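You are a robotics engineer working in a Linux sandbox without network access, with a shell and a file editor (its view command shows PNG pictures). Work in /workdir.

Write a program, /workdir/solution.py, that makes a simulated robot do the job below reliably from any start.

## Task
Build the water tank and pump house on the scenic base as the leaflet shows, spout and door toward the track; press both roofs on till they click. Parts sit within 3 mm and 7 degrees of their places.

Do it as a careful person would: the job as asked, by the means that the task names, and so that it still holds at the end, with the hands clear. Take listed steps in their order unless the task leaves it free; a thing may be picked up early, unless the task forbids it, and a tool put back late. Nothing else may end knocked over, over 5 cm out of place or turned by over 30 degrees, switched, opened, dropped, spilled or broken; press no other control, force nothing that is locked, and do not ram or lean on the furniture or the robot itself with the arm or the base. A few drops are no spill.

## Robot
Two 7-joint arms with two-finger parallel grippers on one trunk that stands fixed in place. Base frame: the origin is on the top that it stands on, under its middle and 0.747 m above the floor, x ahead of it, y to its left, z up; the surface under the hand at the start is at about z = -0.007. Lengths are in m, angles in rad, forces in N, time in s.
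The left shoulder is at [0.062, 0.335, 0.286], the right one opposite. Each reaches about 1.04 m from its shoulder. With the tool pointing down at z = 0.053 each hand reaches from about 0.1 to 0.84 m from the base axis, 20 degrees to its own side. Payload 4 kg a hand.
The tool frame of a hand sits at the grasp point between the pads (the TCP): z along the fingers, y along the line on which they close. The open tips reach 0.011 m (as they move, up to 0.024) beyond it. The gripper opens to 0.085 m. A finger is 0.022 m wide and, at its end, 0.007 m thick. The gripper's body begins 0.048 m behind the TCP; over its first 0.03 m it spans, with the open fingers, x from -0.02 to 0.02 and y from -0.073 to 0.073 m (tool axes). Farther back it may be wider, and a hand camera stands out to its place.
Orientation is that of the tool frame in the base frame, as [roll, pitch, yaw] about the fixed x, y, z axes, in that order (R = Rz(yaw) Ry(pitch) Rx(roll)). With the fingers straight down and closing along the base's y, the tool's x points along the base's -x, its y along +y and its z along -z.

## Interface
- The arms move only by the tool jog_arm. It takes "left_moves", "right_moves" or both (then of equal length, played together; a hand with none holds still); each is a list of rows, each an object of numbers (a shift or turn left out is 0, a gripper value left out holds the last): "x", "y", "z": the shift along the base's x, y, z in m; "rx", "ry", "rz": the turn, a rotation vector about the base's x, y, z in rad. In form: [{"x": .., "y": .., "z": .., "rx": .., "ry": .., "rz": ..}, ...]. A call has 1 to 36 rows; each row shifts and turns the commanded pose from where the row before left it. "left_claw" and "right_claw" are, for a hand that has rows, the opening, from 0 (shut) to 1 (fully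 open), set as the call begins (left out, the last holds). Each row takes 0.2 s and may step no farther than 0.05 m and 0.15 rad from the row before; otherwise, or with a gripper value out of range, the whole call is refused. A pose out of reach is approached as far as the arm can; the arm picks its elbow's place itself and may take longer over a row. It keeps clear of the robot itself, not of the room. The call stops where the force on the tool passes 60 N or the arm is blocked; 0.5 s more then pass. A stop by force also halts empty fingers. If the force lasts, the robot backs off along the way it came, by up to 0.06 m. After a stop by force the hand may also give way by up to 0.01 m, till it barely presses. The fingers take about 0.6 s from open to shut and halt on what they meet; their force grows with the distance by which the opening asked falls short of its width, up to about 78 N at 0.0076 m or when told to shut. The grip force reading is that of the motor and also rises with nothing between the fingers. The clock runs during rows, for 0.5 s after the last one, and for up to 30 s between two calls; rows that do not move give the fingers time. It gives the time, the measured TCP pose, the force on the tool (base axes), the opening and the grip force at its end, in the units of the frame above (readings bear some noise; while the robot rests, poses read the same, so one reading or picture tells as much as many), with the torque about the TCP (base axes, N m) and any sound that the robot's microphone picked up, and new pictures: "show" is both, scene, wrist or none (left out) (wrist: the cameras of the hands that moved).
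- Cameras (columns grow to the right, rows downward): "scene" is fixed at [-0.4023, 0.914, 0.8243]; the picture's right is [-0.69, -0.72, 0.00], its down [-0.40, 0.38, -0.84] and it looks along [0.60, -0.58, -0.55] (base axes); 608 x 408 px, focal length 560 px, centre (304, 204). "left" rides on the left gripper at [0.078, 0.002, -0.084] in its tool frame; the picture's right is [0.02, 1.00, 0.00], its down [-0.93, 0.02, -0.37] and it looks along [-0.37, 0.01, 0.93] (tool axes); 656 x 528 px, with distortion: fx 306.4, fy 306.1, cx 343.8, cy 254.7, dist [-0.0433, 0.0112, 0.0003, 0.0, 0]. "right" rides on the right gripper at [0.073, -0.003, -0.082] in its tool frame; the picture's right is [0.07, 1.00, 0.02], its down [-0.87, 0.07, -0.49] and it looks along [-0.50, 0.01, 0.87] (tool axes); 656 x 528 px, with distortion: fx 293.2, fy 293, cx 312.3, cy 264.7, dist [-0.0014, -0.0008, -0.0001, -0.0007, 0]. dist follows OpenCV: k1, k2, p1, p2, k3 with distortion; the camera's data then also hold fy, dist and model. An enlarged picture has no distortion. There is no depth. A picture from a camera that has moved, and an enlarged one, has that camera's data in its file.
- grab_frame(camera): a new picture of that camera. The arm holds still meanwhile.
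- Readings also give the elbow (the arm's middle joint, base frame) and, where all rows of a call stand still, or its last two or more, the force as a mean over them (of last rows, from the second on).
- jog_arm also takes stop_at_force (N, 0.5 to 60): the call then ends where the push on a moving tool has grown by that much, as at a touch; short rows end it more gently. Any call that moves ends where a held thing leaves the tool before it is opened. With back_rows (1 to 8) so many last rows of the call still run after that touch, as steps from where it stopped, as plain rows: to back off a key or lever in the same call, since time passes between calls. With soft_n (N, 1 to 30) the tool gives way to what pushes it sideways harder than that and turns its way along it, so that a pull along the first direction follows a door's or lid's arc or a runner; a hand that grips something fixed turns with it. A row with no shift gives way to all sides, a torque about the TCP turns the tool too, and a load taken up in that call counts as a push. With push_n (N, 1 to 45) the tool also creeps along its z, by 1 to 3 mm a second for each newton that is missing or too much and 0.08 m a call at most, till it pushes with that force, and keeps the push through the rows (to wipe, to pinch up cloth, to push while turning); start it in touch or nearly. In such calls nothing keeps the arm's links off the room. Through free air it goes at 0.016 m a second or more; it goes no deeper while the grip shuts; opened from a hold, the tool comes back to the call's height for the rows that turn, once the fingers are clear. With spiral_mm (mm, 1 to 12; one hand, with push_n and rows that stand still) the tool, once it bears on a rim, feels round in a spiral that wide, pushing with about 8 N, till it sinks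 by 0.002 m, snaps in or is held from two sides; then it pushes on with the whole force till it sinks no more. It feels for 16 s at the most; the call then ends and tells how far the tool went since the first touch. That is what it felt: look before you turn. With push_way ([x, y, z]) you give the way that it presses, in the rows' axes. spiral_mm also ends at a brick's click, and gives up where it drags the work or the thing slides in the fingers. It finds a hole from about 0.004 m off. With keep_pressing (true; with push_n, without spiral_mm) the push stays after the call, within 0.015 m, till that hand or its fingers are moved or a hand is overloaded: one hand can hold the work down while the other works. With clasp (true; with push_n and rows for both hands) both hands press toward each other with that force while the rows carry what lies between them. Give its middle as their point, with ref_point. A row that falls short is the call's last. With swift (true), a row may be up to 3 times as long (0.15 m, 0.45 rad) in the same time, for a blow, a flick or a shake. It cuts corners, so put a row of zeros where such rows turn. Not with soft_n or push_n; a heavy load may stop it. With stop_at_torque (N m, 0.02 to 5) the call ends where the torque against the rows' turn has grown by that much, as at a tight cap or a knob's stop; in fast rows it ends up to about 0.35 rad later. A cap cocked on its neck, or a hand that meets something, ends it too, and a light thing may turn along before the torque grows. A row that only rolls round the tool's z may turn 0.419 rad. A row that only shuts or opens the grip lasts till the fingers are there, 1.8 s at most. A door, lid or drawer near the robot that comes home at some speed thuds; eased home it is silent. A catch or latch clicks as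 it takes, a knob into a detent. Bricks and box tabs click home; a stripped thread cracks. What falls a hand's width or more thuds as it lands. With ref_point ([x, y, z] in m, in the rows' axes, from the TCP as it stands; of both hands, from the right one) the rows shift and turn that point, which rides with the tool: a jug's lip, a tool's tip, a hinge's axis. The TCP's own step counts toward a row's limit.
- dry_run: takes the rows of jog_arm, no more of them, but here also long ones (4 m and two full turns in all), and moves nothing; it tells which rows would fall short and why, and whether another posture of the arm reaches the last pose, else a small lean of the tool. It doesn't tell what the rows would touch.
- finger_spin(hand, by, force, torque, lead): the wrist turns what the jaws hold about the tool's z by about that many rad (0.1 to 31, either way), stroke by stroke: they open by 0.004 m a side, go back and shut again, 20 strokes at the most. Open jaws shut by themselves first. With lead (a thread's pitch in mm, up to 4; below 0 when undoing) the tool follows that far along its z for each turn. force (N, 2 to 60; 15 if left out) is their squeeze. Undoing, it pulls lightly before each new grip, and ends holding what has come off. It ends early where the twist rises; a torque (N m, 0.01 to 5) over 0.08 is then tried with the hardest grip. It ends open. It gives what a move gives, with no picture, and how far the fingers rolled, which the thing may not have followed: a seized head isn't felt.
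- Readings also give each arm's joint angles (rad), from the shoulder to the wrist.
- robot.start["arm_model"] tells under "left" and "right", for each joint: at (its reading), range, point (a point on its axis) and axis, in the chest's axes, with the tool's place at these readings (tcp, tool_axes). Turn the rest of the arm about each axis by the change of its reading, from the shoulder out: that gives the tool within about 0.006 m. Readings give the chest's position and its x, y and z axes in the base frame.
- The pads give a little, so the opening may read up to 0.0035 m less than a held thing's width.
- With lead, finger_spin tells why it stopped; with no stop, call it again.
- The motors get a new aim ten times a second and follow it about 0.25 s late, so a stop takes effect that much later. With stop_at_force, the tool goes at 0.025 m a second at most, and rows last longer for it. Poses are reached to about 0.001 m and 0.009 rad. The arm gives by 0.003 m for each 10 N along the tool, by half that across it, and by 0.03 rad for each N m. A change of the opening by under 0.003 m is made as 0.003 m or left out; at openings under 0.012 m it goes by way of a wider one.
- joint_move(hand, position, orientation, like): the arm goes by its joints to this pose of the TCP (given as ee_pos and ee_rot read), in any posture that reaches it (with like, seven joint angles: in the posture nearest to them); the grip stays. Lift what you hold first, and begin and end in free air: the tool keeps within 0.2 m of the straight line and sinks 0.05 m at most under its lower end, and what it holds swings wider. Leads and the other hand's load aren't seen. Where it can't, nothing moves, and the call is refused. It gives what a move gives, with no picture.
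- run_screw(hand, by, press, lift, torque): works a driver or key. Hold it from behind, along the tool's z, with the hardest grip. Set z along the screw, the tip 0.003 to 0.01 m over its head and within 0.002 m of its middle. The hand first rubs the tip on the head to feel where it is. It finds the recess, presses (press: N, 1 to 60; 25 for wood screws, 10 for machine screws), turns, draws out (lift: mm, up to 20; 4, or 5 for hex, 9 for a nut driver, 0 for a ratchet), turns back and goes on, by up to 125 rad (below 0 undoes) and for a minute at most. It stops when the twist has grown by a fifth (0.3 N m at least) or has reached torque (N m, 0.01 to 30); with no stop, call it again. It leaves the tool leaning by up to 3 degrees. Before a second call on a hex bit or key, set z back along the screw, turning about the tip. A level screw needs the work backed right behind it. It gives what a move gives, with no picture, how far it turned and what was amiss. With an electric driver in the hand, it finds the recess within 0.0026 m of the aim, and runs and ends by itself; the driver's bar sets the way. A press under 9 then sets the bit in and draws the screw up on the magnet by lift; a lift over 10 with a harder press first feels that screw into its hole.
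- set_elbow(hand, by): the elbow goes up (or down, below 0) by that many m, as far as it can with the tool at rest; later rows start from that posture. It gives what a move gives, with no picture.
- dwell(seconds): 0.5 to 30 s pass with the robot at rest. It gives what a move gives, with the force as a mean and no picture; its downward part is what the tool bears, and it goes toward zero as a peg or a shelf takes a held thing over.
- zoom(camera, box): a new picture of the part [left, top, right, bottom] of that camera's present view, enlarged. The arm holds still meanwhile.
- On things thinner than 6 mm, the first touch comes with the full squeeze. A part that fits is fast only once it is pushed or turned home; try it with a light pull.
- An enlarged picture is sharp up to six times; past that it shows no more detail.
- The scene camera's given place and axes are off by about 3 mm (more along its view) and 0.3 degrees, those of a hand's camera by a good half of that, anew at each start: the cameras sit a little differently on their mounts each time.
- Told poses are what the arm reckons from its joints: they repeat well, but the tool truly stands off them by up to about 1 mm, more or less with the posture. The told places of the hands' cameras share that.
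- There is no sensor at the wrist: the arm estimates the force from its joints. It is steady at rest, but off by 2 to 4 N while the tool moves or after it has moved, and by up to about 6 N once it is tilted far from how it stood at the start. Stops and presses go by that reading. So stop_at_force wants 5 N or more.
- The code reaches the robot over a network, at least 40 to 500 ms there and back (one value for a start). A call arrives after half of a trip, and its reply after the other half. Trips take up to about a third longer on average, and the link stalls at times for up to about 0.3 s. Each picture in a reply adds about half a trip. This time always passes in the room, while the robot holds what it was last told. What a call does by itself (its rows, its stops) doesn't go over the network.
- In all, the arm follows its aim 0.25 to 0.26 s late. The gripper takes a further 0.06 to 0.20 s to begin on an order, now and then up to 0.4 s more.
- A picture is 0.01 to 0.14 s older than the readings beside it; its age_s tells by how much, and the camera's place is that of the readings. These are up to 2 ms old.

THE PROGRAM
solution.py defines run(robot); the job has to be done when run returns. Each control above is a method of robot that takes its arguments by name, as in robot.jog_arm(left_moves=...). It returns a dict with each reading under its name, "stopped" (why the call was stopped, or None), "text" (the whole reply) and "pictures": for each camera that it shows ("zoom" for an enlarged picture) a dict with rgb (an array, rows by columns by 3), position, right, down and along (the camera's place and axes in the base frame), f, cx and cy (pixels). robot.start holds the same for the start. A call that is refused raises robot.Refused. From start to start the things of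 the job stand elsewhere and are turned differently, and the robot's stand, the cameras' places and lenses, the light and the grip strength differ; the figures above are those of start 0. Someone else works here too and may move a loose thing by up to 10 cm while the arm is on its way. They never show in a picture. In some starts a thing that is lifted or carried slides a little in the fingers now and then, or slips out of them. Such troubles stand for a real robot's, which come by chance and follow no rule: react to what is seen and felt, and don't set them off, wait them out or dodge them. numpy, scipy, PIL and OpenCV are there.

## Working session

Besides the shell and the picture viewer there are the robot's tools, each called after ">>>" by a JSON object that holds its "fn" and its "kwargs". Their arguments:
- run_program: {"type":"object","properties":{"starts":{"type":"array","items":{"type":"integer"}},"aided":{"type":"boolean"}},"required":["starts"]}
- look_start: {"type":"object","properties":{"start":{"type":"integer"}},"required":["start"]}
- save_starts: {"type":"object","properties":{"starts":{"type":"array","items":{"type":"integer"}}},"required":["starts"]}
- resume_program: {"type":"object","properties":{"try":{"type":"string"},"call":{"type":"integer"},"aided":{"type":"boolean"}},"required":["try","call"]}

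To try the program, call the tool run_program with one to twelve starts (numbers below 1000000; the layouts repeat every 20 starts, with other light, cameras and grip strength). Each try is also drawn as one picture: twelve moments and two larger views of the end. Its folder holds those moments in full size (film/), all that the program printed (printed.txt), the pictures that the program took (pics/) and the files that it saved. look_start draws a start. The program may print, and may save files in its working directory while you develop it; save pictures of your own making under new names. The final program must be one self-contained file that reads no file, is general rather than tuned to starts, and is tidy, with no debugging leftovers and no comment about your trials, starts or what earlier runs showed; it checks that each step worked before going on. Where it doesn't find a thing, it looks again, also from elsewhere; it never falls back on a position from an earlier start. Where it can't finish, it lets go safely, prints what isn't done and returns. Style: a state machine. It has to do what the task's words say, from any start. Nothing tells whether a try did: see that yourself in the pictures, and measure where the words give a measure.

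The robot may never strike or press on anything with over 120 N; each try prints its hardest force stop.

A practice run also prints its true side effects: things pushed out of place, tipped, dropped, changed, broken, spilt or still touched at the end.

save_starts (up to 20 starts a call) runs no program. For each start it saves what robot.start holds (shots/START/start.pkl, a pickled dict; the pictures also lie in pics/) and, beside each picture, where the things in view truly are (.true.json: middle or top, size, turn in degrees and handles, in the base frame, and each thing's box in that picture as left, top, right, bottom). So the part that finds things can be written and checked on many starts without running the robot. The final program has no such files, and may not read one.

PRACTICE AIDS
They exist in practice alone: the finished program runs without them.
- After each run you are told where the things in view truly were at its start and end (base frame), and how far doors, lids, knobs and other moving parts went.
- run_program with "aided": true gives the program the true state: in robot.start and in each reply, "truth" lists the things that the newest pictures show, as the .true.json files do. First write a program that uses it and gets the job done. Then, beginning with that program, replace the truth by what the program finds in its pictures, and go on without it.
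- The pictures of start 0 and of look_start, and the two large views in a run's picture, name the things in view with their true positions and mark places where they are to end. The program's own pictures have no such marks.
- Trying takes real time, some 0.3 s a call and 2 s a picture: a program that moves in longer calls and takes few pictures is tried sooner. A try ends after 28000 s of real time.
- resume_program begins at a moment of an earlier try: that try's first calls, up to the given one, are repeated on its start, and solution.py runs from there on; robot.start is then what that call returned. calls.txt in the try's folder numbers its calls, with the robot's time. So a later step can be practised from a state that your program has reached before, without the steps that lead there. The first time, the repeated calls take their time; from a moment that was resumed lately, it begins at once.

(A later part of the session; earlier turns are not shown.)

```bash
cd /workdir/dev; cat src/f_scene.py src/d_search.py
```

```text
from src.e_arm import *  # DEV


# ---------------------------------------------------------------------------------------------
# The leaflet's steps, and what is known of the things on the table
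# ---------------------------------------------------------------------------------------------

@dataclass(eq=False)
class Step:
    """A part goes `depth` mm deep into its seat, till its foot is at `place` on another thing."""
    kind: Kind
    on: Kind
    place: tuple
    depth: float = 0.0
    turn: float = 0.0
    clicks: bool = False


SITES = (Step(TOWER_SITE, BASE, (*TOWER, 0)), Step(HOUSE_SITE, BASE, (*HOUSE, 0)))
STEPS = (
    Step(CASING, TOWER_SITE, (0, 0, 0), 7),
    Step(FRAME, TOWER_SITE, (-22, 0, 0), 7),
    Step(FRAME, TOWER_SITE, (22, 0, 0), 7),
    Step(PLATFORM, TOWER_SITE, (0, 0, 47), 5),
    Step(TANK, PLATFORM, (0, 0, 8.4), 4),
    Step(ROUND_ROOF, TANK, (0, 0, 42), 6, clicks=True),
    Step(LADDER, TOWER_SITE, (38.3, 0, 0), 7),
    Step(DOOR_WALL, HOUSE_SITE, (0, -18.5, 0), 36),
    Step(BACK_WALL, HOUSE_SITE, (0, 18.5, 0), 36),
    Step(END_WALL, HOUSE_SITE, (-24.5, 0, 0), 36, turn=np.pi / 2),
    Step(END_WALL, HOUSE_SITE, (24.5, 0, 0), 36, turn=np.pi / 2),
    Step(GABLED_ROOF, HOUSE_SITE, (0, 0, 31.2), 5, clicks=True),
    Step(CHIMNEY, GABLED_ROOF, (0, 0, 20.7), 5),
)


def step_under(step):
    return next(other for other in SITES + STEPS if other.kind is step.on)


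UNSEEN = Sighting(None, 0.0)
PATCHES, PATCH_HALF = np.array([(0.33, y, 0.0) for y in (0.0, 0.3, -0.3)]), 0.21
TABLE_HEIGHT = -0.007
UNSEEN_WALLS = ((X, 0.6), (-Y, 0.5))
TRUNK = Body(Shape([box((-100, 130), 120, (0, 160)), lathe([(45, 0), (45, 800)], sides=12)]
                   + [solid for y in (-330, 330) for solid in (rod((60, y, 0), (60, y, 350), (55, 55), sides=12),
                                                               box((-10, 130), (y - 70, y + 70), (-10, 5)))],
                   8 * MM, 10 * MM), np.eye(4))
UNSEEN_BACK = Body(Shape([box((500, 800), 600, (0, 280))], 10 * MM, 15 * MM), np.eye(4))


def find_walls(views):
    """The room's walls behind and to the right, as (direction, distance), by where the green table top ends."""
    tones = [cv2.blur(view.tones, (3, 3)) for view in views]

    def edge(heading, nearest):
        distances, lengths = nearest + np.arange(0, 0.4, 5 * MM), 0
        points = carry(spin(Z, heading), grid(distances, np.arange(-0.8, 0.8, 10 * MM), [TABLE_HEIGHT]))
        for view, image in zip(views, tones):
            red = sample(image, view.project(points).reshape(len(distances), -1, 2))[..., 0]
            red[~view.sees(points).reshape(red.shape)] = np.nan
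            lengths += ((red[4:] - red[:-4] > 0.05) & (red[:-4] < 0.02)).sum(1) * 10 * MM
        lengths = ndimage.uniform_filter(lengths, 3)
        return lengths.max(), (carry(spin(Z, heading), X), distances[2 + lengths.argmax()] - 15 * MM)

    corners = [zip(edge(heading, 0.58), edge(heading - np.pi / 2, 0.41)) for heading in np.arange(-0.5, 0.5, 0.01)]
    lengths, walls = max(map(tuple, corners), key=lambda corner: np.prod(corner[0]))
    note(f"walls {np.array(lengths) * 100} {[(np.round(d[1], 2).item(), np.round(x, 3).item()) for d, x in walls]}")  # LOG
    return walls if min(lengths) > 0.15 else UNSEEN_WALLS


class Obstacles:
    """Bodies to keep clear of, on a table between walls."""

    def __init__(self, bodies, table=-1.0, walls=()):
        self.bodies, self.table, self.walls = bodies, table, walls
        self.clouds = [body.cloud for body in bodies]

    def clearance(self, body, limit):
        """How far a body is from the nearest of them, up to a limit."""
        corners, shape = body.corners, body.shape
        gaps = [limit, corners[:, 2].min() - self.table]
        gaps += [distance - (corners @ direction).max() for direction, distance in self.walls]
        low, high = shape.corners.min(0) - limit, shape.corners.max(0) + limit
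        for other, cloud in zip(self.bodies, self.clouds):
            outer = body.inward(other.corners)
            if (outer.max(0) > low).all() and (outer.min(0) < high).all():
                points = body.inward(cloud)
                points = points[((points > low) & (points < high)).all(1)]
                gaps.append(shape.gap(points).min(initial=1) * body.scale)
        return min(gaps)

    def hidden_share(self, eye, points):
        return np.any([body.hides(eye, points) for body in self.bodies], 0).mean()


@dataclass(eq=False)
class Thing:
    """A thing on the table.  While it has no body, it is sought, first of all near `last_seen`."""
    kind: Kind
    body: Body = None
    last_seen: np.ndarray = None
    seated_by: Step = None

    def lose(self):
        self.body, self.last_seen = None, self.body.middle


class Scene:
    def __init__(self):
        self.base, self.leaflet = Thing(BASE), Thing(LEAFLET)
        self.boards = [Thing(kind) for kind in BOARDS]
        self.parts = sorted((Thing(step.kind) for step in STEPS), key=lambda part: -part.kind.shape.area)
        self.things = [self.base, self.leaflet, *self.boards, *self.parts]
        self.scale, self.table, self.walls = None, TABLE_HEIGHT, UNSEEN_WALLS
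        self.bare_base = []

    def bodies(self, *but):
        return [thing.body for thing in self.things if thing.body and thing not in but]

    def part_of(self, kind):
        return next(part for part in self.parts if part.kind is kind)

    def obstacles(self, *but, hands=()):
        unseen = [] if self.leaflet.body else [UNSEEN_BACK]
        return Obstacles([TRUNK, *unseen, *self.bodies(*but), *hands], self.table, self.walls)

    def seat(self, step):
        """The step's part as it is to stand."""
        under = self.base.body if step.on is BASE else self.seat(step_under(step))
        place = pose_of(np.multiply(step.place, MM * self.scale), step.turn * Z)
        return Body(step.kind.shape, under.pose @ place, self.scale)

    def put(self, thing, body):
        """Notes where a thing is.  What is seated on the base goes with it."""
        thing.body = body
        if self.scale is None:
            self.scale, self.table = body.scale, body.corners[:, 2].min()
        for part in self.parts:
            if part.seated_by and self.base.body:
                part.body = self.seat(part.seated_by)

    def ground(self, points):
        """The height of the table, board or base under each point."""
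        heights = np.full(points.shape[:-1], self.table)
        for body in self.bodies(self.leaflet, *self.parts):
            slab = body.shape.solids[0].corners.max(0)
            heights[(abs(body.inward(points)[..., :2]) < slab[:2] - 2 * MM).all(-1)] = body.outward(slab)[2]
        return heights

    def patches_for(self, thing):
        """The numbers of the table's patches, in the order in which a thing is likely to lie in them."""
        order = [step.kind for step in STEPS]
        board = self.boards[order.index(thing.kind) > order.index(LADDER)] if thing in self.parts else thing
        if thing.last_seen is not None:
            likely = thing.last_seen
        elif board.body:
            likely = board.body.middle
        else:
            likely = PATCHES[[self.base, *self.boards].index(board)]
        return np.argsort(norm(PATCHES - likely))

    def sight(self, thing, guesses, leeway, views, blanks=()):
        """The best sighting of a thing from some guessed placings."""
        extras = (blanks, self.ground) if thing in self.parts else ()
        sightings = search(thing.kind, np.reshape(guesses, (-1, 4, 4)), leeway, views, self.bodies(thing), *extras)
        log("sight", thing.kind, sightings, views, guesses, leeway, self.bodies(thing))  # LOG
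        return sightings[0] if sightings else Sighting(thing.body, 0.0)

    def find_parts(self, views_of):
        """Seeks the lost parts.  Those that do not show clearly get a second try when the others are known."""
        first = {part.kind: self.find(part, views_of, CLEAR) for part in self.parts if not part.body}
        for part in sorted(self.parts, key=lambda part: -first.get(part.kind, UNSEEN).quality):
            if not part.body:
                self.find(part, views_of, FAINT, first.get(part.kind, UNSEEN))

    def find(self, thing, views_of, least=FAINT, best=UNSEEN):
        """Seeks a thing patch by patch, and notes the best sighting if it will do.  `views_of` shows a patch."""
        if best.body and Obstacles(self.bodies(self.base, *self.boards)).clearance(best.body, MM) < -MM:
            best = UNSEEN
        for number in map(int, self.patches_for(thing)):
            sightings = [best, self.seek(thing, PATCHES[number], views_of(number))]
            if number == 0 and thing in self.parts:
                sightings += [self.seek_on_base(thing, views_of(0)), self.seek_at_seat(thing, views_of(0))]
            best = max(sightings, key=lambda sighting: sighting.quality)
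            if best.quality > CLEAR:
                break
        if best.quality > least:
            self.put(thing, best.body)
            self.identify(thing, views_of(int(norm(PATCHES - best.body.middle).argmin())))
            if thing is self.base and not self.bare_base:
                self.bare_base = [replace(view, pose=inverse(best.body.pose) @ view.pose, screens=[])
                                  for view in views_of(0)]
        return best

    def seek(self, thing, middle, views):
        """The best sighting of a thing that rests on the table or on a board, in the patch round a middle."""
        places = self.places(middle)
        if thing is self.base:
            leeway = Leeway((30, 30, 1), (0, 0, 0.3)) if self.scale else Leeway((30, 30, 10), (0, 0, 0.3), 0.08)
            return self.sight(thing, resting_guesses(BASE, self.scale or 1.0, places, views), leeway, views)
        if thing in self.boards:
            guesses = resting_guesses(thing.kind, self.scale, places, views)
            return self.sight(thing, guesses, Leeway((30, 30, 1), (0, 0, 0.3)), views)
        for body in self.bodies(*self.boards, *self.parts):
            places = places[body.gap(places + 2 * MM * Z) > 3 * MM]
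        places[:, 2] = self.ground(places)
        if thing.kind is LADDER and self.boards[0].body:
            in_holder = self.boards[0].body.placing @ pose_of(LADDER_HOLDER * MM)
            if (sighting := self.sight(thing, in_holder, Leeway(1, 0.02), views)).quality > FAIR:
                return Sighting(sighting.body, 1.0)
        return self.seek_part(thing, places, views, self.bodies(*self.boards))

    def seek_on_base(self, part, views):
        base = self.base.body
        places = base.outward(RANDOM.uniform(base.shape.corners.min(0), base.shape.corners.max(0), (20000, 3))
                              * [1, 1, 0])
        blanks = [replace(view, pose=base.pose @ view.pose) for view in self.bare_base]
        return self.seek_part(part, places, views, self.bodies(self.base, *self.boards), blanks)

    def seek_at_seat(self, part, views):
        """A part that fell just over its seat may have stayed on the parts under it."""
        step = STEPS[sum(bool(other.seated_by) for other in self.parts)]
        if part.kind is not step.kind or part.last_seen is None:
            return UNSEEN
        guesses = [shifted(self.seat(step).placing, up * MM * Z) for up in np.linspace(0, step.depth + 4, 4)]
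        rough = self.sight(part, guesses, Leeway((8, 8, 3), (0.15, 0.15, 0.3)), views)
        return self.examine(part, rough.body, views) if rough.quality > FAIR else UNSEEN

    def seek_part(self, part, places, views, masks, blanks=()):
        masked = [replace(view, screens=view.screens + masks, slabs=self.bodies(*self.parts)) for view in views]
        sightings = []
        for upright in (True, False):
            guesses = resting_guesses(part.kind, self.scale, places, masked, upright)
            rough = self.sight(part, guesses, Leeway((10, 10, 3), (0.1, 0.1, 0.5)), masked, blanks)
            exact = self.examine(part, rough.body, views) if rough.quality > FAINT else rough
            sightings.append(Sighting(exact.body, min(exact.quality, rough.quality)))
            if sightings[-1].quality > CLEAR:
                break
        return max(sightings, key=lambda sighting: sighting.quality)

    def seek_leaflet(self, views):
        behind = self.base.body.pose @ pose_of((0, 0.2, -20 * MM * self.scale))
        return self.sight(self.leaflet, behind, Leeway((50, 50, 1), (0, 0, 0.2)), views)

    def places(self, middle, count=60000):
        return np.c_[middle[:2] + RANDOM.uniform(-PATCH_HALF, PATCH_HALF, (count, 2)), np.full(count, self.table)]

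    def examine(self, part, body, views):
        """The sighting of a part that lies about where a body does, in whichever way round."""
        ways = [unit(view.eye - body.middle) for view in views]
        ways += [end * body.pose[:3, 2] for end in (-1, 1) if part.kind.slender]
        slid = [shifted(body.placing, by * MM * way)
                for way in np.unique(np.round(ways, 2), axis=0) for by in (-8, -4, 3, 6, 9, 12)]
        sighting = self.sight(part, [*lookalikes(body), *slid], Leeway(3, 0.06), views)
        if part.kind.mark and sighting.quality > FAINT:
            marked = turned_to_mark(part.kind.mark, sighting.body, views).body
            sighting = self.sight(part, marked.placing, Leeway(2, 0.04), views)
        return sighting

    def identify(self, thing, views):
        """Tries a wall as each kind of wall, and renames it if need be.  Tells whether its name was right."""
        if thing.kind not in WALLS:
            return True
        loose, middle = [part for part in self.parts if part.kind in WALLS and not part.seated_by], 17.8 * MM * Z
        guesses = np.array([thing.body.placing @ pose_of(middle + shift * MM, turn * np.pi / 2 * Y) @ pose_of(-middle)
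                            for shift in grid((-6, 0, 6), [0], (-6, 0, 6)) for turn in range(4)])
        fits = [(sighting.quality + 0.02 * (kind is thing.kind), kind, sighting.body)
                for kind in WALLS if any(part.kind is kind for part in loose)
                for sighting in search(kind, guesses, Leeway(3, 0.06), views, self.bodies(thing), (), self.ground)]
        _, kind, body = max(fits, key=lambda entry: entry[0], default=(0, thing.kind, thing.body))
        wr(f"  identify {thing.kind.name} {[(k.name[0], round(float(q), 2)) for q, k, _ in fits]}")  # LOG
        if kind is thing.kind:
            return True
        namesakes = [part for part in loose if part.kind is kind]
        for part in [part for part in namesakes if not part.body] or namesakes:
            part.body = None
        part.kind, thing.kind, thing.body = thing.kind, kind, body
        return False

    def follow(self, thing, views):
        """Brings a thing's place up to date.  Tells whether it was still about there."""
        turn = 2 * MM / thing.body.radius
        sighting = self.sight(thing, thing.body.placing, Leeway((3, 3, 0.7), (0, 0, turn)), views)
< truncated lines 285-310 >
...iddle for sighting in found]
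        self.put(self.base, self.base.body.at(shifted(self.base.body.pose, shifts[0])))
        for view, shift in zip(views, shifts):
            view.pose = shifted(view.pose, shifts[0] - shift)
        return True
from src.c_vision import *  # DEV


# ---------------------------------------------------------------------------------------------
# Finding a body: many trial poses are judged by outline and paint, and the best are improved
# ---------------------------------------------------------------------------------------------

RANDOM = np.random.default_rng(0)
SIDES = unit(np.array([cell for cell in grid(*[range(-4, 5)] * 3) if 3.6 < norm(cell) < 4.6]))
PROBES = 96
FAINT, FAIR, CLEAR = 0.36, 0.48, 0.6  # qualities of a sighting


def draw(weights, count):
    """Indices in a random order, each about as often as its weight says."""
    marks = (np.arange(count) + 0.5) / count * np.sum(weights)
    return RANDOM.permutation(np.searchsorted(np.cumsum(weights), marks))


@functools.cache
def paints_of(shape):
    return sorted({solid.paint for solid in shape.solids} - {None})


@functools.cache
def probes(shape, side):
    """Points that show from one of SIDES: on edges, and on paint (weight > 0) or just beside it (< 0).

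    The last result is how much that side tells: little, if the shape is seen edge-on.
    """
    eye = shape.middle + SIDES[side] * max(0.2, 3 * shape.radius)
    index, rim = outline(Body(shape, np.eye(4)), eye)
    length = shape.edge_length[index] * norm(np.cross(shape.edge_way[index], SIDES[side]))
    edges = index[draw(length * np.where(rim, 1, 0.4), 5 * PROBES)]
    edges = edges[~shape.hides(eye, shape.edge_point[edges])]
    facing = np.maximum((shape.skin_normal * unit(eye - shape.skin_point)).sum(1) - 0.1, 1e-9)
    skin = draw(facing * shape.skin_paint.astype(bool), 10 * PROBES)
    skin = skin[np.argsort(hidden := shape.hides(eye, shape.skin_point[skin]))[:max(1, (~hidden).sum())]]
    paint = np.searchsorted(paints_of(shape), shape.skin_paint[skin].astype(str))
    on = draw(np.bincount(paint)[paint] ** -0.5, PROBES * 2 // 3)
    across = unit(np.cross(shape.edge_way[edges], SIDES[side])) * max(1.2 * MM, shape.radius / 22)
    beside = RANDOM.permutation(np.r_[shape.edge_point[edges] + across, shape.edge_point[edges] - across])
    beside = np.resize(beside[~shape.hides(eye, 2 * beside - eye)], (PROBES // 3, 3))
    nearest = (unit(beside - eye) @ unit(shape.skin_point[skin] - eye).T).argmax(1)
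    order = np.argsort(np.r_[np.arange(len(on)), 2 * np.arange(len(beside)) + 1.5])
    edges = np.resize(edges, PROBES)
    points = np.stack([shape.edge_point[edges], shape.edge_point[edges] + MM * shape.edge_way[edges],
                       np.r_[shape.skin_point[skin[on]], beside][order]])
    return (points.astype(np.float32), np.r_[paint[on], paint[nearest]][order],
            np.r_[np.full(len(on), 1.5), np.full(len(beside), -1.5)][order], np.clip(8 * facing.mean(), 0.35, 1))


class Evidence:
    """A picture's edge directions and its likeness to a shape's paints, in cells of the size `grain`."""

    def __init__(self, shape, view, place, grain):
        self.shape, self.view = shape, view
        pixel = view.pixel_size(place)
        full = np.array(view.rgb.shape[1::-1])
        self.size = np.maximum(np.round(full * min(1, pixel / grain)), 8).astype(int)
        zoom = self.size / full
        lens = np.r_[np.c_[np.diag(view.focal * zoom), (view.centre + 0.5) * zoom + 1], [Z]]
        self.camera = lens @ inverse(view.pose)[:3]
        tones, commonness, uncovered = (cv2.resize(np.float32(image), self.size, interpolation=cv2.INTER_AREA)
                                        for image in (view.tones, view.commonness, view.uncovered))
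        smooth = cv2.GaussianBlur(tones * np.float32([2, 2, 1]), (0, 0), 0.7)
        right, down = (cv2.Sobel(smooth, -1, *order, scale=1 / 8) for order in ((1, 0), (0, 1)))
        power = (right ** 2 + down ** 2).sum(2) + 0.04 ** 2
        layers = [uncovered, (right ** 2 - down ** 2).sum(2) / power, 2 * (right * down).sum(2) / power]
        rare = 1 / (1 + (commonness * np.float32(full.prod() * pixel ** 2 / (0.6 * shape.area))) ** 2)
        for paint in paints_of(shape):
            mean, spread = np.float32(PAINTS[paint])
            layers.append(rare / (1 + ((((tones - mean) / spread) ** 2).sum(2) / 4) ** 2))
        self.percents = np.array([np.pad(np.int8(np.rint(100 * layer)), 1).ravel() for layer in layers])

    def read(self, layer, cells=slice(None)):
        """Layer 0 is what lies uncovered, 1 and 2 hold the edge directions, and the rest the paints."""
        return self.percents[layer, cells] * np.float32(0.01)

    def judge(self, placings, count):
        """For each placing, the summed agreement of its probes with the picture, and how many it shows."""
        total, shown = np.zeros((2, len(placings)))
        middles = placings[:, :3] @ np.r_[self.shape.middle, 1]
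        border = self.shape.radius / self.view.pixel_size(middles.mean(0))
        near = np.flatnonzero(self.view.contains(self.view.project(middles), -0.7 * border))
        if not len(near):
            return total, shown
        toward = np.einsum("ni,nij->nj", self.view.eye - middles[near], placings[near, :3, :3])
        sides, which = np.unique((toward @ SIDES.T).argmax(1), return_inverse=True)
        points, paints, weights, telling = map(np.array, zip(*[probes(self.shape, side) for side in sides]))
        cameras = (self.camera @ placings[near]).astype(np.float32)
        points = points[:, :, :count].reshape(len(sides), -1, 3).transpose(0, 2, 1)[which]
        x, y, depth = (cameras[..., :3] @ points + cameras[..., 3:]).reshape(-1, 3, 3, count).transpose(1, 2, 0, 3)
        x, y = np.array([x, y]) / np.maximum(depth, 0.01)
        edge, skin = (np.clip(y[::2], 0, self.size[1] + 1).astype(np.int32) * (self.size[0] + 2)
                      + np.clip(x[::2], 0, self.size[0] + 1).astype(np.int32))
        dx, dy = x[1] - x[0], y[1] - y[0]
        along = (self.read(1, edge) * (dy * dy - dx * dx) - self.read(2, edge) * 2 * dx * dy) / (dx**2 + dy**2 + 1e-9)
        alike = self.read(3 + paints[which, :count], skin) * weights[which, :count]
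        on_edge, on_skin = self.read(0, edge), self.read(0, skin)
        total[near] = telling[which] * (np.maximum(along, 0) * on_edge + alike * on_skin).sum(1)
        shown[near] = telling[which] * (on_edge + on_skin).sum(1)
        return total, shown


def judge(evidence, placings, count=PROBES):
    """How well each placing agrees with the pictures, and how far they show enough of it to tell.

    Pictures from the same eye together count as one.
    """
    totals, showns = np.swapaxes([each.judge(placings, count) for each in evidence], 0, 1)
    eyes = [each.view.eye for each in evidence]
    shares = showns / ((cdist(eyes, eyes) < 2 * MM) @ showns + 1e-9)
    total, shown = (shares * totals).sum(0), (shares * showns).sum(0)
    enough = np.minimum(shown / (0.7 * count * np.sqrt(len(evidence))), 1)
    return enough * total / (shown + 0.1 * count), enough


@dataclass
class Sighting:
    body: Body
    quality: float


def search(kind, guesses, leeway, views, others=(), blanks=(), ground=lambda points: -1.0):
    """The best few sightings that can be reached from guessed placings, within a leeway and above the ground.

    What already showed in `blanks`, views of the same ground without the thing, does not count.
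    Nor, for a slender thing, do lines that run on beyond its ends.
    """
    shape, sizes = kind.shape, leeway.sizes
    levers = np.r_[1, 1, 1, [0.6 * shape.radius] * 4]
    place = (guesses[:, :3] @ np.r_[shape.middle, 1]).mean(0)
    fine = max(shape.radius / 100, 0.3 * MM)
    coarse = np.clip((sizes * levers).max() / 2, fine, shape.radius / 20)
    offsets = np.zeros((len(guesses), 7))
    unmoved = [(guesses[0], offsets[0])] * (len(guesses) == 1)
    beyonds = [pose_of(end * shape.middle) for end in (-2.1, 2.1) if kind.slender and len(guesses) >= 100]
    if len(guesses) < 100:
        guesses = np.repeat(guesses, 1500 // len(guesses), 0)
        offsets = RANDOM.normal(size=(len(guesses), 7)) * RANDOM.uniform(0, 1.3, (len(guesses), 1)) * sizes
    extremes = shape.corners[np.unique((shape.corners @ grid(*[(-1, 0, 1)] * 3).T).argmax(0))]

    def doubt(placings, count=PROBES):
        rivals = [judge(evidence, placings @ beyond, count)[0] for beyond in beyonds]
        rivals += [judge(background, placings, count)[0]] if blanks else []
        points = extremes @ placings[:, :3, :3].transpose(0, 2, 1) + placings[:, None, :3, 3]
        sunk = np.maximum((ground(points) - points[..., 2]).max(1) - 2.5 * MM, 0)
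        return 0.8 * (np.max([np.full(len(placings), 0.15), *rivals], 0) - 0.15) + 0.03 * sunk / MM

    def merit(starts, steps, count):
        placings = leeway.apply(shape, starts, steps)
        agreement = judge(evidence, placings, count)[0] - doubt(placings, count)
        return agreement - 0.004 * ((steps / sizes) ** 2).sum(1)

    for grain, climbers, count in zip(np.geomspace(coarse, fine, 4), (160, 50, 20, 10), (32, 48, 96, 96)):
        look = kind.sketch if kind.sketch and grain > 1.2 * fine else shape
        evidence, background = ([Evidence(look, view, place, grain) for view in each] for each in (views, blanks))
        if len(guesses) > 4000:
            merits = [merit(guesses[k:k + 4000], offsets[k:k + 4000], 12) for k in range(0, len(guesses), 4000)]
            kept = np.argsort(-np.concatenate(merits))[:4000]
            guesses, offsets = guesses[kept], offsets[kept]
        merits = merit(guesses, offsets, count)
        kept = distinct(kind, leeway.apply(shape, guesses, offsets), merits, 2 * grain, others)[:climbers]
        guesses, offsets, merits = guesses[kept], offsets[kept], merits[kept]
        tries = 800 // climbers
        for stride in (2, 1.4, 1, 0.7) * bool(len(kept)):
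            steps = RANDOM.normal(size=(len(kept), tries, 7)) * RANDOM.integers(2, size=(len(kept), tries, 7))
            steps = offsets[:, None] + steps * np.minimum(stride * grain / levers, sizes / 2)
            tried = merit(np.repeat(guesses, tries, 0), steps.reshape(-1, 7), count).reshape(-1, tries)
            better = np.flatnonzero(tried.max(1) > merits)
            offsets[better], merits[better] = steps[better, tried[better].argmax(1)], tried[better].max(1)
    finalists = distinct(kind, leeway.apply(shape, guesses, offsets), merits, 2 * coarse, others)[:3]
    sightings = []
    for guess, offset in [*zip(guesses[finalists], offsets[finalists]), *unmoved]:
        expected = Body.placed(shape, guess)
        offset, support = fit(expected, offset, leeway, views, others, 4 * fine)
        body = leeway.moved(expected, offset)
        (likeness,), (enough,) = judge(evidence, body.placing[None])
        agreement = (enough * support + likeness) / 2 - doubt(body.placing[None])[0]
        likeliness = 0.02 * body.pose[2, 2] - 0.004 * ((offset / sizes) ** 2).sum()
        sightings.append(Sighting(body, agreement + likeliness))
    return sorted(sightings, key=lambda sighting: -sighting.quality)


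def distinct(kind, placings, merits, apart, others):
    """Indices of the placings by falling merit, without near twins and without those inside other bodies.

    A placing ranks lower, the more better ones there are at about its place.
    """
    order = np.argsort(-merits)[:1500]
    shape, placings = kind.shape, placings[order]
    middles = placings[:, :3] @ np.r_[shape.middle, 1]
    heading = kind.turns * np.arctan2(placings[:, 1, 0], placings[:, 0, 0])
    turn = np.c_[placings[:, :3, 2], np.c_[np.cos(heading), np.sin(heading)] * (kind.turns < 8) / kind.turns]
    first = np.sort(np.unique(np.round(np.c_[middles, turn * shape.radius / 2] / apart), True, axis=0)[1])
    core = np.c_[shape.skin_point[::len(shape.skin_point) // 12][:12], np.ones(12)]
    for other in others:
        near = first[norm(middles[first] - other.middle) < other.radius]
        if len(near) and other.radius < 0.1:
            points = (placings[near, :3] @ core.T).transpose(0, 2, 1).reshape(-1, 3)
            first = np.setdiff1d(first, near[(other.gap(points) < 1.5 * MM).reshape(-1, 12).mean(1) > 0.45])
    crowd = np.tril(cdist(middles[first], middles[first]) < 0.6 * shape.radius).sum(1)
    return order[first][np.argsort(0.05 * np.log(crowd) - merits[order[first]])]


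def resting_guesses(kind, scale, places, views, upright=True, count=30000):
    """Placings that rest on some of the places, the more often the more of the kind's paint shows there."""
    shape = kind.shape
    hull = Solid(shape.corners / MM)
    sides = hull.triangles[:, 1:] - hull.triangles[:, :1]
    rests = np.array([swing(-Z if upright else normal, -Z)[:3, :3] for normal in hull.normals])
    rest = draw(norm(np.cross(sides[:, 0], sides[:, 1])), len(places))
    middles = places - np.outer((rests[:, 2] @ (shape.corners - shape.middle).T).min(1)[rest] * scale, Z)
    logs, seen = np.zeros((2, len(places)))
    for view in views:
        evidence = Evidence(shape, view, middles.mean(0), np.sqrt(shape.area) / 60)
        layers = evidence.read(slice(None))
        alike = (layers[3:].max(0) * norm(layers[1:3].T)).reshape(evidence.size[::-1] + 2)
        shown = view.sees(middles)
        x, y, depth = evidence.camera @ np.c_[middles, np.ones(len(places))][shown].T
        logs[shown] += np.log(cv2.GaussianBlur(alike, (0, 0), 8)[np.int32(y / depth), np.int32(x / depth)] + 1e-3)
        seen += shown
    chosen = draw(np.exp(2 * logs / np.maximum(seen, 1)) * (seen > 0) + 1e-9, count)
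    headings = Rotation.from_rotvec(np.outer(RANDOM.uniform(0, 2 * np.pi, count), Z)).as_matrix()
    placings = np.tile(np.eye(4), (count, 1, 1))
    placings[:, :3, :3] = headings @ rests[rest[chosen]] * scale
    placings[:, :3, 3] = middles[chosen] - placings[:, :3, :3] @ shape.middle
    return placings


def lookalikes(body):
    """Placings of a body turned about its middle by right angles, which are easily taken for each other."""
    turns = np.array([pose_of(turn=turn) for turn in Rotation.create_group("O").as_matrix()])
    about = pose_of(body.shape.middle)
    return body.placing @ about @ turns @ inverse(about)


def turned_to_mark(mark, body, views, loyalty=0.04):
    """A sighting of the body in that one of its otherwise equal poses in which its mark shows best."""
    if not mark:
        return Sighting(body, 1.0)
    bulk = [replace(body, shape=mark.bulk)] if mark.bulk else []
    evidence = [Evidence(mark.shape, replace(view, screens=view.screens + bulk), body.middle, 0.3 * MM)
                for view in views]
    placings = body.placing @ np.array(mark.turns)
    merits = judge(evidence, placings)[0]
    best = np.argmax(merits + 0.15 * placings[:, 2, 2] + loyalty * (np.arange(len(merits)) == 0))
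    return Sighting(Body.placed(body.shape, placings[best]), merits[best])
```

```bash
cd /workdir/dev; cat src/e_arm.py src/z_debug.py; cat build.py
```

```text
from src.d_search import *  # DEV


# ---------------------------------------------------------------------------------------------
# An arm with its hand and camera
# ---------------------------------------------------------------------------------------------

DOWN = pose_of(turn=np.diag([-1.0, 1.0, -1.0]))
SHOULDER = np.array([0.06, 0.33, 0.2858])
UPPER_ARM, FOREARM, HAND = 0.4208, 0.3144, 0.3095
FULL_OPENING = 85 * MM
STANDOFF = 45 * MM
MEETING_PLACE = np.array([0.36, 0.0, 0.26])


def fingertip(opening):
    """How far the tips reach beyond the tool's point; the fingers swing on a parallel linkage."""
    return np.sqrt(0.05715 ** 2 - (opening / 2 - 0.0049) ** 2) - 0.0322


def pad_solid(opening_mm, side, layer, paint=None):
    """A layer of a finger's pad, which has rounded corners at its tip."""
    tip, arc = fingertip(opening_mm * MM) / MM, np.linspace(0, np.pi / 2, 5)
    border = [(11, tip - 37.5), *zip(6 + 5 * np.cos(arc), tip - 5 + 5 * np.sin(arc))]
    return Solid([(i * x, side * (opening_mm / 2 + y), z) for x, z in border for y in layer for i in (-1, 1)],
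                 paint)


@functools.cache
def hand_shape(opening_mm, with_wrist, fine):
    tip, face = fingertip(opening_mm * MM) / MM, opening_mm / 2
    solids = [box(40, 76, (-95, -48))]
    if with_wrist:
        solids += [lathe([(20, -48), (40, -85), (47, -150), (47, -360)], sides=12),
                   box((-58, 100), 42, (-125, -79)), box((0, 80), 92, (-178, -143))]
    back = [(7.5, face + y, tip - z) for y, z in ((6, 4), (10, 5), (13.5, 13), (15, 38), (6, 38))]
    knuckle = [(13.5, face + y, tip - z) for y, z in ((1.5, 38), (16, 35), (30, 37), (30, 50), (1.5, 50))]
    links = [(19.5, face + 1.5, tip - 44), (19.5, face + 8, tip - 38), (19.5, 6, -60),
             (13.5, face + 30, tip - 40), (15, 62 + face / 4, -55), (19.5, 62, -95)]
    for side in (-1, 1):
        solids += [pad_solid(opening_mm, side, (0, 7))]
        solids += [Solid([(i * x, side * y, z) for x, y, z in corners for i in (-1, 1)])
                   for corners in (back, knuckle, links)]
    return Shape(solids, 2 * MM, 6 * MM) if fine else Shape(solids, 30 * MM, 20 * MM)


def hand_at(pose, opening, with_wrist=True, fine=False):
    return Body(hand_shape(round(opening / MM), with_wrist, fine), pose)


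def backed(tool, by=STANDOFF):
    return tool @ pose_of(-by * Z)


class Setback(Exception):
    """Something did not go as planned."""


class Arm:
    def __init__(self, robot, name):
        self.robot, self.name = robot, name
        self.side = 1 if name == "left" else -1
        self.shoulder = SHOULDER * [1, self.side, 1]
        self.rest()
        self.lens = robot.grab_frame(camera=name)["pictures"][name]
        self.mount = inverse(self.pose) @ self.camera_pose(self.lens)
        self.mount_error = np.zeros(3)
        self.calibrated = self.heard_click = False
        self.misses = []

    @property
    def pose(self):
        turn = Rotation.from_euler("xyz", self.reply[self.name + "_ee_rot"]).as_matrix()
        return pose_of(self.reply[self.name + "_ee_pos"], turn)

    @property
    def opening(self):
        return self.reply[self.name + "_width"]

    @property
    def force(self):
        return np.array(self.reply[self.name + "_force"])

    @property
    def joints(self):
        return np.array(self.reply[self.name + "_joint angles"])

    @property
    def eye(self):
        return (self.pose @ self.mount)[:3, 3]

    @property
    def hand(self):
        return hand_at(self.pose, self.opening, fine=True)

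    def signed(self, joints):
        return np.multiply(joints, [-self.side, 1, self.side, 1, self.side, 1, self.side])

    def posture(self, pose, spare=0.0):
        """Joint angles for a tool pose with the elbow up, or None if it is too near a joint's limit."""
        wrist = carry(pose, -HAND * Z) - self.shoulder
        if not 0.251 + 0.1 * spare < norm(wrist) < 0.715 or wrist[0] < 0:
            return None
        elbow = np.arccos((wrist @ wrist - UPPER_ARM ** 2 - FOREARM ** 2) / (2 * UPPER_ARM * FOREARM))
        heading = np.arctan2(wrist[1], wrist[0])
        lean = (np.arctan2(norm(wrist[:2]), wrist[2])
                - np.arctan2(FOREARM * np.sin(elbow), UPPER_ARM + FOREARM * np.cos(elbow)))
        rest = spin(Y, -lean - elbow) @ spin(Z, -heading) @ pose @ spin(Z, np.pi)
        roll, bend = np.arctan2(rest[1, 2], rest[0, 2]), np.arccos(np.clip(rest[2, 2], -1, 1))
        if abs(roll) > 2.0:
            roll, bend = roll - np.sign(roll) * np.pi, -bend
        rest = spin(Y, -bend) @ spin(Z, -roll) @ rest
        twist = np.arctan2(rest[1, 0], rest[0, 0])
        if abs(bend) > 1.95 - spare or abs(twist) > 2.85 - spare or abs(roll) > 2.0 - spare or lean < -0.4:
            return None
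        return self.signed([heading, lean, 0, elbow, roll, bend, twist])

    def pose_at(self, joints):
        pose = pose_of(self.shoulder)
        lengths = (0, UPPER_ARM, 0, FOREARM, 0, HAND, 0)
        for angle, axis, length in zip(self.signed(joints), itertools.cycle((Z, Y)), lengths):
            pose = pose @ spin(axis, angle) @ pose_of(length * Z)
        return pose @ spin(Z, np.pi)

    def swing_to(self, pose, joints=None, halvings=2):
        """Goes to a pose by the joints, by way of the middle posture if the whole swing is refused."""
        joints = self.posture(pose) if joints is None else joints
        angles = Rotation.from_matrix(pose[:3, :3]).as_euler("xyz")
        try:
            self.reply = self.robot.joint_move(hand=self.name, position=pose[:3, 3].tolist(),
                                               orientation=angles.tolist(), like=joints.tolist())
        except self.robot.Refused as refusal:
            if not halvings:
                raise Setback(str(refusal)) from refusal
            middle = (self.joints + joints) / 2
            self.swing_to(self.pose_at(middle), middle, halvings - 1)
            self.swing_to(pose, joints, halvings - 1)
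        if norm(self.pose[:3, 3] - pose[:3, 3]) > 10 * MM:
            raise Setback(self.reply["stopped"] or "the arm fell short")

    def jog(self, steps, **options):
        rows = [dict(zip(("x", "y", "z", "rx", "ry", "rz"), map(float, step))) for step in steps]
        self.reply = self.robot.jog_arm(**{self.name + "_moves": rows}, **options)
        self.heard_click |= any(sound in str(self.reply.get("heard")) for sound in ("click", "snap"))
        return not self.reply["stopped"]

    def line_to(self, pose, pace=25 * MM, **options):
        """Goes straight to a pose, by `pace` a row.  Tells whether nothing stopped the arm."""
        way = np.r_[pose[:3, 3] - self.pose[:3, 3], turn_between(self.pose, pose)]
        count = int(np.clip(np.ceil(max(norm(way[:3]) / pace, norm(way[3:]) / 0.12)), 1, 36))
        return self.jog([way / count] * count, **options)

    def nudge(self, rise, line):
        """Goes up or down a little, and back toward the vertical line through a pose."""
        astray = (line - self.pose)[:2, 3]
        self.jog([(*(astray - np.clip(astray, -0.3 * MM, 0.3 * MM)), rise, 0, 0, 0)])

    def open_to(self, opening):
        self.jog([np.zeros(6)], **{self.name + "_claw": float(np.clip(opening / FULL_OPENING, 0, 1))})

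    def rest(self):
        self.reply = self.robot.dwell(seconds=0.5)

    @staticmethod
    def camera_pose(picture):
        axes = np.column_stack([picture["right"], picture["down"], picture["along"]])
        return pose_of(picture["position"], Rotation.from_matrix(axes).as_matrix())

    def viewpoint(self, target, bearing, elevation, distance, aside):
        """The tool pose with the camera at a bearing from the target, which shows `aside` rad off its axis."""
        sight = self.mount[:3, :3] @ [0, -np.sin(aside), np.cos(aside)]
        tilt = np.arctan2(sight[2], -sight[0]) - elevation
        turn = spin(Z, bearing + np.pi) @ spin(Y, -tilt) @ DOWN
        return shifted(turn, target - carry(turn, self.mount[:3, 3] + distance * sight))

    def calibrate(self):
        """Measures how far the camera sits off its told place, by where it sees the finger pads."""
        self.open_to(60 * MM)
        self.rest()
        pads = Kind("pads", [pad_solid(self.opening / MM, side, layer, paint) for side in (-1, 1)
                             for layer, paint in (((0.07, 1.65), "black"), ((1.65, 6.68), "slate"))])
        view = replace(self.look(carry(self.pose, pads.shape.corners), 4 * MM), screens=[])
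        sighting = search(pads, self.pose[None], Leeway(2.5), [view])[0]
        log("pads", pads, [sighting], [view], self.pose)  # LOG
        if sighting.quality < FAINT:
            raise Setback(f"the {self.name} camera does not show the finger pads")
        self.mount_error = self.mount_error - carry(inverse(self.pose), sighting.body.pose[:3, 3])
        self.calibrated = True

    def look(self, points, margin=10 * MM):
        """An enlarged picture of the points and a margin round them."""
        lens = self.lens
        whole = View(lens["rgb"], self.pose @ self.mount, lens["f"], np.array([lens["cx"], lens["cy"]]))
        size, pixels = np.array(whole.rgb.shape[1::-1]), whole.project(points)
        rim = margin / whole.pixel_size(points.mean(0))
        low, high = np.clip(pixels.min(0) - rim, 0, size), np.clip(pixels.max(0) + rim, 0, size)
        half = size * np.clip(((high - low) / size).max(), 1 / 6, 1) / 2
        middle = np.clip((low + high) / 2, half, size - half)
        window = np.round(np.r_[middle - half, middle + half]).astype(int).tolist()
        picture = self.robot.zoom(camera=self.name, box=window)["pictures"]["zoom"]
        pose = shifted(self.camera_pose(picture), self.pose[:3, :3] @ self.mount_error)
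        return View(picture["rgb"], pose, picture["f"], np.array([picture["cx"], picture["cy"]]) - 0.5,
                    [hand_at(self.pose, self.opening, with_wrist=False)])
from src.h_build import *  # DEV
import pickle, os, time, base64, traceback
np.set_printoptions(precision=1, suppress=True, linewidth=200)
CFG = {}
#CFG#
ALLK = {k.name: k for k in [BASE, LEAFLET, *BOARDS] + [s.kind for s in SITES + STEPS]}
TN = {'water tank parts board': 'tank parts board', 'pump house parts board': 'house parts board', 'water stop leaflet': 'leaflet', 'round green roof': 'round roof',
      'grey gabled roof': 'gabled roof', 'red pipe casing': 'pipe casing', 'white model ladder': 'ladder', 'brick chimney': 'chimney'}
class G: calls = 0; truth = {}; pics = {}; npic = 0; n = 0; f = None; t0 = time.time(); line = ''; t = 0
def wr(s):
    if G.f: G.f.write(s + '\n'); G.f.flush()
def note(s): wr('  # ' + s); G.line += ' | ' + s
def kname(b): return next((n for n, k in ALLK.items() if k.shape is b.shape), None)
def pack(b): return b and (kname(b), b.pose, b.scale)
def unpack(p): return p and Body(ALLK[p[0]].shape, p[1], p[2])
def centre(b): return b.outward((b.shape.corners.min(0) + b.shape.corners.max(0)) / 2)
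def vs_truth(kind, b):
    ts = G.truth.get(kind.name)
    if not ts: return ''
    t = min(ts, key=lambda t: norm(t['centre'] - centre(b))); p = 360 / kind.turns
    y = np.degrees(np.arctan2(b.pose[1, 0], b.pose[0, 0])) - t['yaw']
    return 'err %s yaw %.1f tilt %.0f/%d' % ((centre(b) - t['centre']) / MM, (y + p / 2) % p - p / 2, np.degrees(np.arccos(min(1, b.pose[2, 2]))), t['tilt'])
def log(tag, kind, sightings, views, guesses=None, leeway=None, others=()):
    if not G.f: return
    G.n += 1; g = np.reshape(guesses, (-1, 4, 4)); b = sightings[0].body if sightings else None
    vs = [dict(pic=v.rgb_no, pose=v.pose, focal=v.focal, centre=v.centre, screens=[(s.pose, round(2000 * abs(s.shape.solids[1].corners[:, 1]).min())) for s in v.screens if not kname(s)], masks=[pack(s) for s in v.screens if kname(s)]) for v in map(numbered, views)]
    pickle.dump(dict(tag=tag, kind=kind.name, found=[(pack(s.body), s.quality) for s in sightings], views=vs, guesses=g if len(g) < 100 else None,
                     leeway=leeway and vars(leeway), others=[pack(o) for o in others], truth=G.truth), open(f'm/{G.n}.pkl', 'wb'))
    moved = '' if len(g) > 1 or not b else 'moved %s %s' % ((b.middle - carry(g[0], b.shape.middle)) / MM, np.degrees(turn_between(Body.placed(b.shape, g[0]).pose, b.pose)))
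    wr(f"  m{G.n} {tag} {kind.name} g{len(g)} p{vs[0]['pic']}+{len(vs)} q={' '.join('%.2f' % s.quality for s in sightings)} {moved} {vs_truth(kind, b) if b else ''}")
def numbered(v): v.rgb_no = G.pics[v.rgb[::50, ::50].tobytes()]; return v
def log_state(b, state):
    wr(f'{state.name} call {G.calls} t={G.t:.0f} real={time.time() - G.t0:.0f} {b.steps[0].kind.name if b.steps else ""}')
    S = b.scene
    snap = dict(state=state.name, steps=len(b.steps), worker=b.arms.index(b.worker), part=b.part and S.things.index(b.part), grip=b.grip and vars(b.grip),
                chosen=b.chosen and (b.arms.index(b.chosen.arm), vars(b.chosen.grip), b.chosen.cost, b.chosen.meeting, b.chosen.aside), scale=S.scale, table=S.table, walls=S.walls, resting=pack(b.resting),
                things=[(pack(t.body), t.last_seen, t.seated_by and STEPS.index(t.seated_by) + 1) for t in S.things], kinds=[t.kind.name for t in S.things],
                arms=[(a.mount_error, a.mount, {k: v for k, v in a.reply.items() if k not in ('pictures', 'truth')}) for a in b.arms])
    if G.f: pickle.dump(snap, open(f's/{G.calls}_{state.name}.pkl', 'wb'))
    if state is State.CHOOSE and not b.may_lean and len(STEPS) - len(b.steps) >= CFG.get('stop', 99): raise KeyboardInterrupt
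    if time.time() - G.t0 > CFG.get('limit', 3000) or (state is State.RECOVER and b.setbacks >= CFG.get('setbacks', 99)): raise KeyboardInterrupt
    if 'hook' in CFG: CFG['hook'](b, state)
def restore(b, z):
    S = b.scene; S.scale, S.table = z['scale'], z['table']; b.steps = b.steps[len(STEPS) - z['steps']:]; b.worker = b.arms[z['worker']]; S.walls = z.get('walls', ((X, .64), (-Y, .56)))
    for t, (p, l, s) in zip(S.things, z['things']): t.body, t.last_seen, t.seated_by = unpack(p), l, s and STEPS[s - 1]
    for t, k in zip(S.things, z.get('kinds', [])): t.kind = ALLK[k]
    b.part = None if z['part'] is None else S.things[z['part']]; b.grip = z['grip'] and Grip(**z['grip'])
    c = z['chosen']; b.chosen = c and Plan(b.arms[c[0]], Grip(**c[1]), *c[2:]); b.resting = unpack(z.get('resting'))
    for a, e in zip(b.arms, z['arms']): a.mount_error = e[0]; a.calibrated = True
    return State[z['state']]
def log_plan(b):
    p = b.chosen; g = p.grip; s = b.scene.scale; tip = carry(g.tool, fingertip(g.width) * Z) / MM / s
    note('%s c%.1f w%.0f+%.0f z%.0f o%.0f t%.0f%s' % (p.arm.name[0], p.cost, g.width / MM / s, (g.opening - g.width) / MM, tip[2], norm(tip[:2]), np.degrees(np.arccos(np.clip(-g.tool[2, 2], -1, 1))), ' ASIDE' * p.aside if p.meeting is None else ' HANDOVER'))
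def log_check(b, sighting, shift, turn):
    note(f'check q{sighting.quality:.2f} {shift / MM} {np.degrees(norm(turn)):.1f}')
    if CFG.get('verbose'): print(b.part.kind.name + G.line)
    wr('SUM ' + b.part.kind.name + G.line); G.line = ''
class Spy:
    def __init__(s, r): s.r = r; s.Refused = r.Refused; s.start = r.start
    def __getattr__(s, name):
        def call(**k):
            try: r = getattr(s.r, name)(**k)
            except s.Refused as e: wr(f'    REFUSED {name} {e}'); G.calls += 1; raise
            G.calls += 1; new = {}
            for t in r.get('truth') or []: new.setdefault(TN.get(t['name'], t['name']), []).append(t)
            G.truth = {**G.truth, **new}
            if name == 'zoom':
                G.npic += 1; rgb = r['pictures']['zoom']['rgb']; G.pics[rgb[::50, ::50].tobytes()] = G.npic
            elif name in ('jog_arm', 'joint_move'):
                h = k.get('hand') or ('left' if 'left_moves' in k else 'right'); G.t = r['t']
                d = np.array([[row[a] for a in 'xyz'] for row in k.get(h + '_moves', [dict(x=0, y=0, z=0)])]).sum(0) / MM
                extra = {a: v for a, v in r.items() if not a.startswith(('left', 'right', 'chest')) and a not in ('t', 'text', 'pictures', 'truth', 'stopped')}
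                opts = ' '.join(f'{a}={v:.2f}' for a, v in k.items() if isinstance(v, float))
                wr(f"    {G.calls} {name[:3]} {h[0]} {d if d.any() else ''} {opts} -> {np.array(r[h + '_ee_pos']) / MM} F{np.array(r[h + '_force'])} w{r[h + '_width'] / MM:.1f} g{r[h + '_grasp_force']:.0f} {' '.join(l for l in r['text'].splitlines() if 'sound' in l or 'heard' in l)} {(r['stopped'] or '')[8:110]} {extra or ''}")
                if r['stopped'] or 'push_n' in k or extra: open('texts.txt', 'a').write(f"--- {G.calls}\n{r['text']}\n")
            return r
        return call
def run(robot):
    G.f = open('log.txt', 'w'); os.makedirs('m', exist_ok=True); os.makedirs('s', exist_ok=True); G.calls = CFG.get('call', 0); G.t0 = time.time()
    b = Build(Spy(robot))
    try: b.run(restore(b, pickle.loads(base64.b64decode(CFG['snap']))) if 'snap' in CFG else State.PREPARE)
    except KeyboardInterrupt: print('debug stop', G.line)
    import resource; print('real %.0f s, cpu %.0f s, %d pictures, %d MB' % (time.time() - G.t0, time.process_time(), G.npic, resource.getrusage(0).ru_maxrss / 1024))
"""build.py [final] [key=value ...] [snap=runs/X/s/N_STATE.pkl] [hook=file.py]: concatenate src to ../solution.py. '# DEV' lines are always dropped, '# LOG' lines are dropped in final."""
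import sys,glob,re,base64,os
args=sys.argv[1:]; final='final' in args
files=sorted(glob.glob('src/[a-y]_*.py'))+([] if final else ['src/z_debug.py'])
out=''
for f in files:
    t=''.join(l for l in open(f) if not l.rstrip().endswith('# DEV') and not(final and l.rstrip().endswith('# LOG')))
    out+=t.strip('\n')+'\n\n\n'
cfg=''
for k,v in (a.split('=',1) for a in args if '=' in a):
    if k=='snap': cfg+=f"CFG['snap']={base64.b64encode(open(v,'rb').read())!r};CFG['call']={os.path.basename(v).split('_')[0]}\n"
    elif k=='hook': cfg+=open(v).read()+"\nCFG['hook']=hook\n"
    else: cfg+=f"CFG[{k!r}]={v}\n"
out=out.replace('#CFG#\n',cfg)
open('../solution.py','w').write(out.rstrip()+'\n'); compile(out,'s','exec'); print(out.count('\n'),'lines')
if not final: open('sol.py','w').write(out)
```

```bash
cd /workdir/dev; sed -n 275,314p src/f_scene.py; cat enderr.py odd.py moved.py
```

```text
        namesakes = [part for part in loose if part.kind is kind]
        for part in [part for part in namesakes if not part.body] or namesakes:
            part.body = None
        part.kind, thing.kind, thing.body = thing.kind, kind, body
        return False

    def follow(self, thing, views):
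        """Brings a thing's place up to date.  Tells whether it was still about there."""
        turn = 2 * MM / thing.body.radius
        sighting = self.sight(thing, thing.body.placing, Leeway((3, 3, 0.7), (0, 0, turn)), views)
        if sighting.quality > FAINT:
            self.put(thing, sighting.body)
        return sighting.quality > FAINT

    def refresh(self, views, part):
        """Follows the loose things round a part, and loses those that are gone.  Tells whether all were there."""
        around = [thing for thing in self.things if thing.body and not thing.seated_by
                  and thing not in (self.leaflet, part)
                  and norm(thing.body.middle - part.body.middle) < 0.12 + thing.body.radius]
        for thing in around:
            points, others = thing.body.spread(30), self.bodies(thing)
            showing = [view for view in views if view.sees(points, others).mean() > 0.7]
            if showing and not self.follow(thing, showing):
                thing.lose()
        return all(thing.body for thing in around)

    def register(self, step, views):
        """Shifts the base to where the first view shows the step's seat, and the other views to agree."""
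        under = self.seat(step_under(step))
        others = [part.body for part in self.parts if part.body and part.kind is not step.on]
        found = [search(step.on, under.placing[None], Leeway((2, 2, 0.6)), [view], others)[0] for view in views]
        for view, each in zip(views, found):  # LOG
            log("register", step.on, [each], [view], under.placing, Leeway((2, 2, 0.6)), others)  # LOG
        if min(sighting.quality for sighting in found) < FAINT:
            return False
        shifts = [sighting.body.middle - under.middle for sighting in found]
        self.put(self.base, self.base.body.at(shifted(self.base.body.pose, shifts[0])))
        for view, shift in zip(views, shifts):
            view.pose = shifted(view.pose, shifts[0] - shift)
        return True
"""enderr.py GLOB: true end offsets (mm, base's axes) of the upper parts, from the last logged truth"""
from rv import *
import os
for r in sorted(glob.glob('/workdir/runs/'+sys.argv[1])):
    if 'are built' not in open(r+'/printed.txt').read() and len(sys.argv)<3: continue
    n=max(int(f[:-4]) for f in os.listdir(r+'/m'));T=pickle.load(open(f'{r}/m/{n}.pkl','rb'))['truth']
    z=pickle.load(open(max(glob.glob(r+'/s/*'),key=lambda f:int(f.split('/')[-1].split('_')[0])),'rb'))
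    S=Scene();m=type('M',(),dict(truth=T));S.put(S.base,truthbody(m,BASE,z['scale']));o=[];worst=0
    for s in STEPS[:len(STEPS)-z['steps']]:
        c=centre(S.seat(s));t=min(T[s.kind.name],key=lambda t:norm(t['centre']-c));e=(t['centre']-c)@S.base.body.pose[:3,:3]/MM
        if s.kind in(CASING,FRAME,PLATFORM,ROUND_ROOF,CHIMNEY) or 1.6<norm(e)<15: o.append('%s(%+.1f %+.1f)%s'%(s.kind.name.split()[-1][:4],*e[:2],'t%d'%t['tilt'] if t['tilt'] else '  '))
    p=[l.count('press') for l in open(r+'/log.txt') if l.startswith('SUM round')]
    print(r[14:].replace('_start',' ').ljust(10),p,*o)
"""odd.py GLOB: oddities in logs"""
import sys,glob,re
for r in sorted(glob.glob('/workdir/runs/'+sys.argv[1])):
    out=[];st=''
    for l in open(r+'/log.txt'):
        if l[0].isupper() and l[:3]!='SUM': st=l.split()[0]
        if l[:3]=='SUM':
            c=[float(x) for x in re.findall(r' [lr] c([\d.]+)',l)];q=re.search(r'check q(\S+) \[(.*)\] (\S+)',l)
            if 'spiral' in l or max(c,default=0)>7 or float(q[1])<.55 or float(q[3])>2.5 or max(abs(float(x)) for x in q[2].split())>1.2 or l.count('press')>3: out.append(re.sub(r' \| (walls|miss)[^|]*(?= \|)','',l[4:-1]))
        x=re.match(r'  (m\d+) (sight|register) (.*) g\d+ p\S+ q=(\S+)',l)
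        if x and st not in('SURVEY','INSPECT') and float(x[4])<.47: out.append(f'{st} {x[1]} {x[3]} {x[4]}')
        if 'leant' in l or 'REFUSED' in l: out.append(l.strip()[:170])
    print(r[14:],*out,sep='\n   ')
"""moved.py GLOB: things whose truth changed while they were not the step's part"""
import sys,glob,re,pickle,numpy as np
for r in sorted(glob.glob('/workdir/runs/'+sys.argv[1])):
    last={};k=pk='';out=[]
    for l in open(r+'/log.txt'):
        if l[:1].isupper() and l[:3]!='SUM': k=l.split(' ',5)[-1].strip();st=l.split()[0]
        x=re.match(r'  m(\d+)',l)
        if not x: continue
        for n,ts in pickle.load(open(f'{r}/m/{x[1]}.pkl','rb'))['truth'].items():
            seen=last.setdefault(n,[])
            for t in ts:
                d=min([np.linalg.norm(np.subtract(t['centre'],c)) for c in seen],default=1)
                if d>.0025:
                    if len(seen)>=(2 if n in('timber frame','end wall') else 1) and n!=k: out.append(f"m{x[1]} {st} {k}: {n} {d*1e3:.0f}mm tilt{t['tilt']}")
                    seen.append(t['centre'])
    print(r[14:],*out,sep='\n   ')
```

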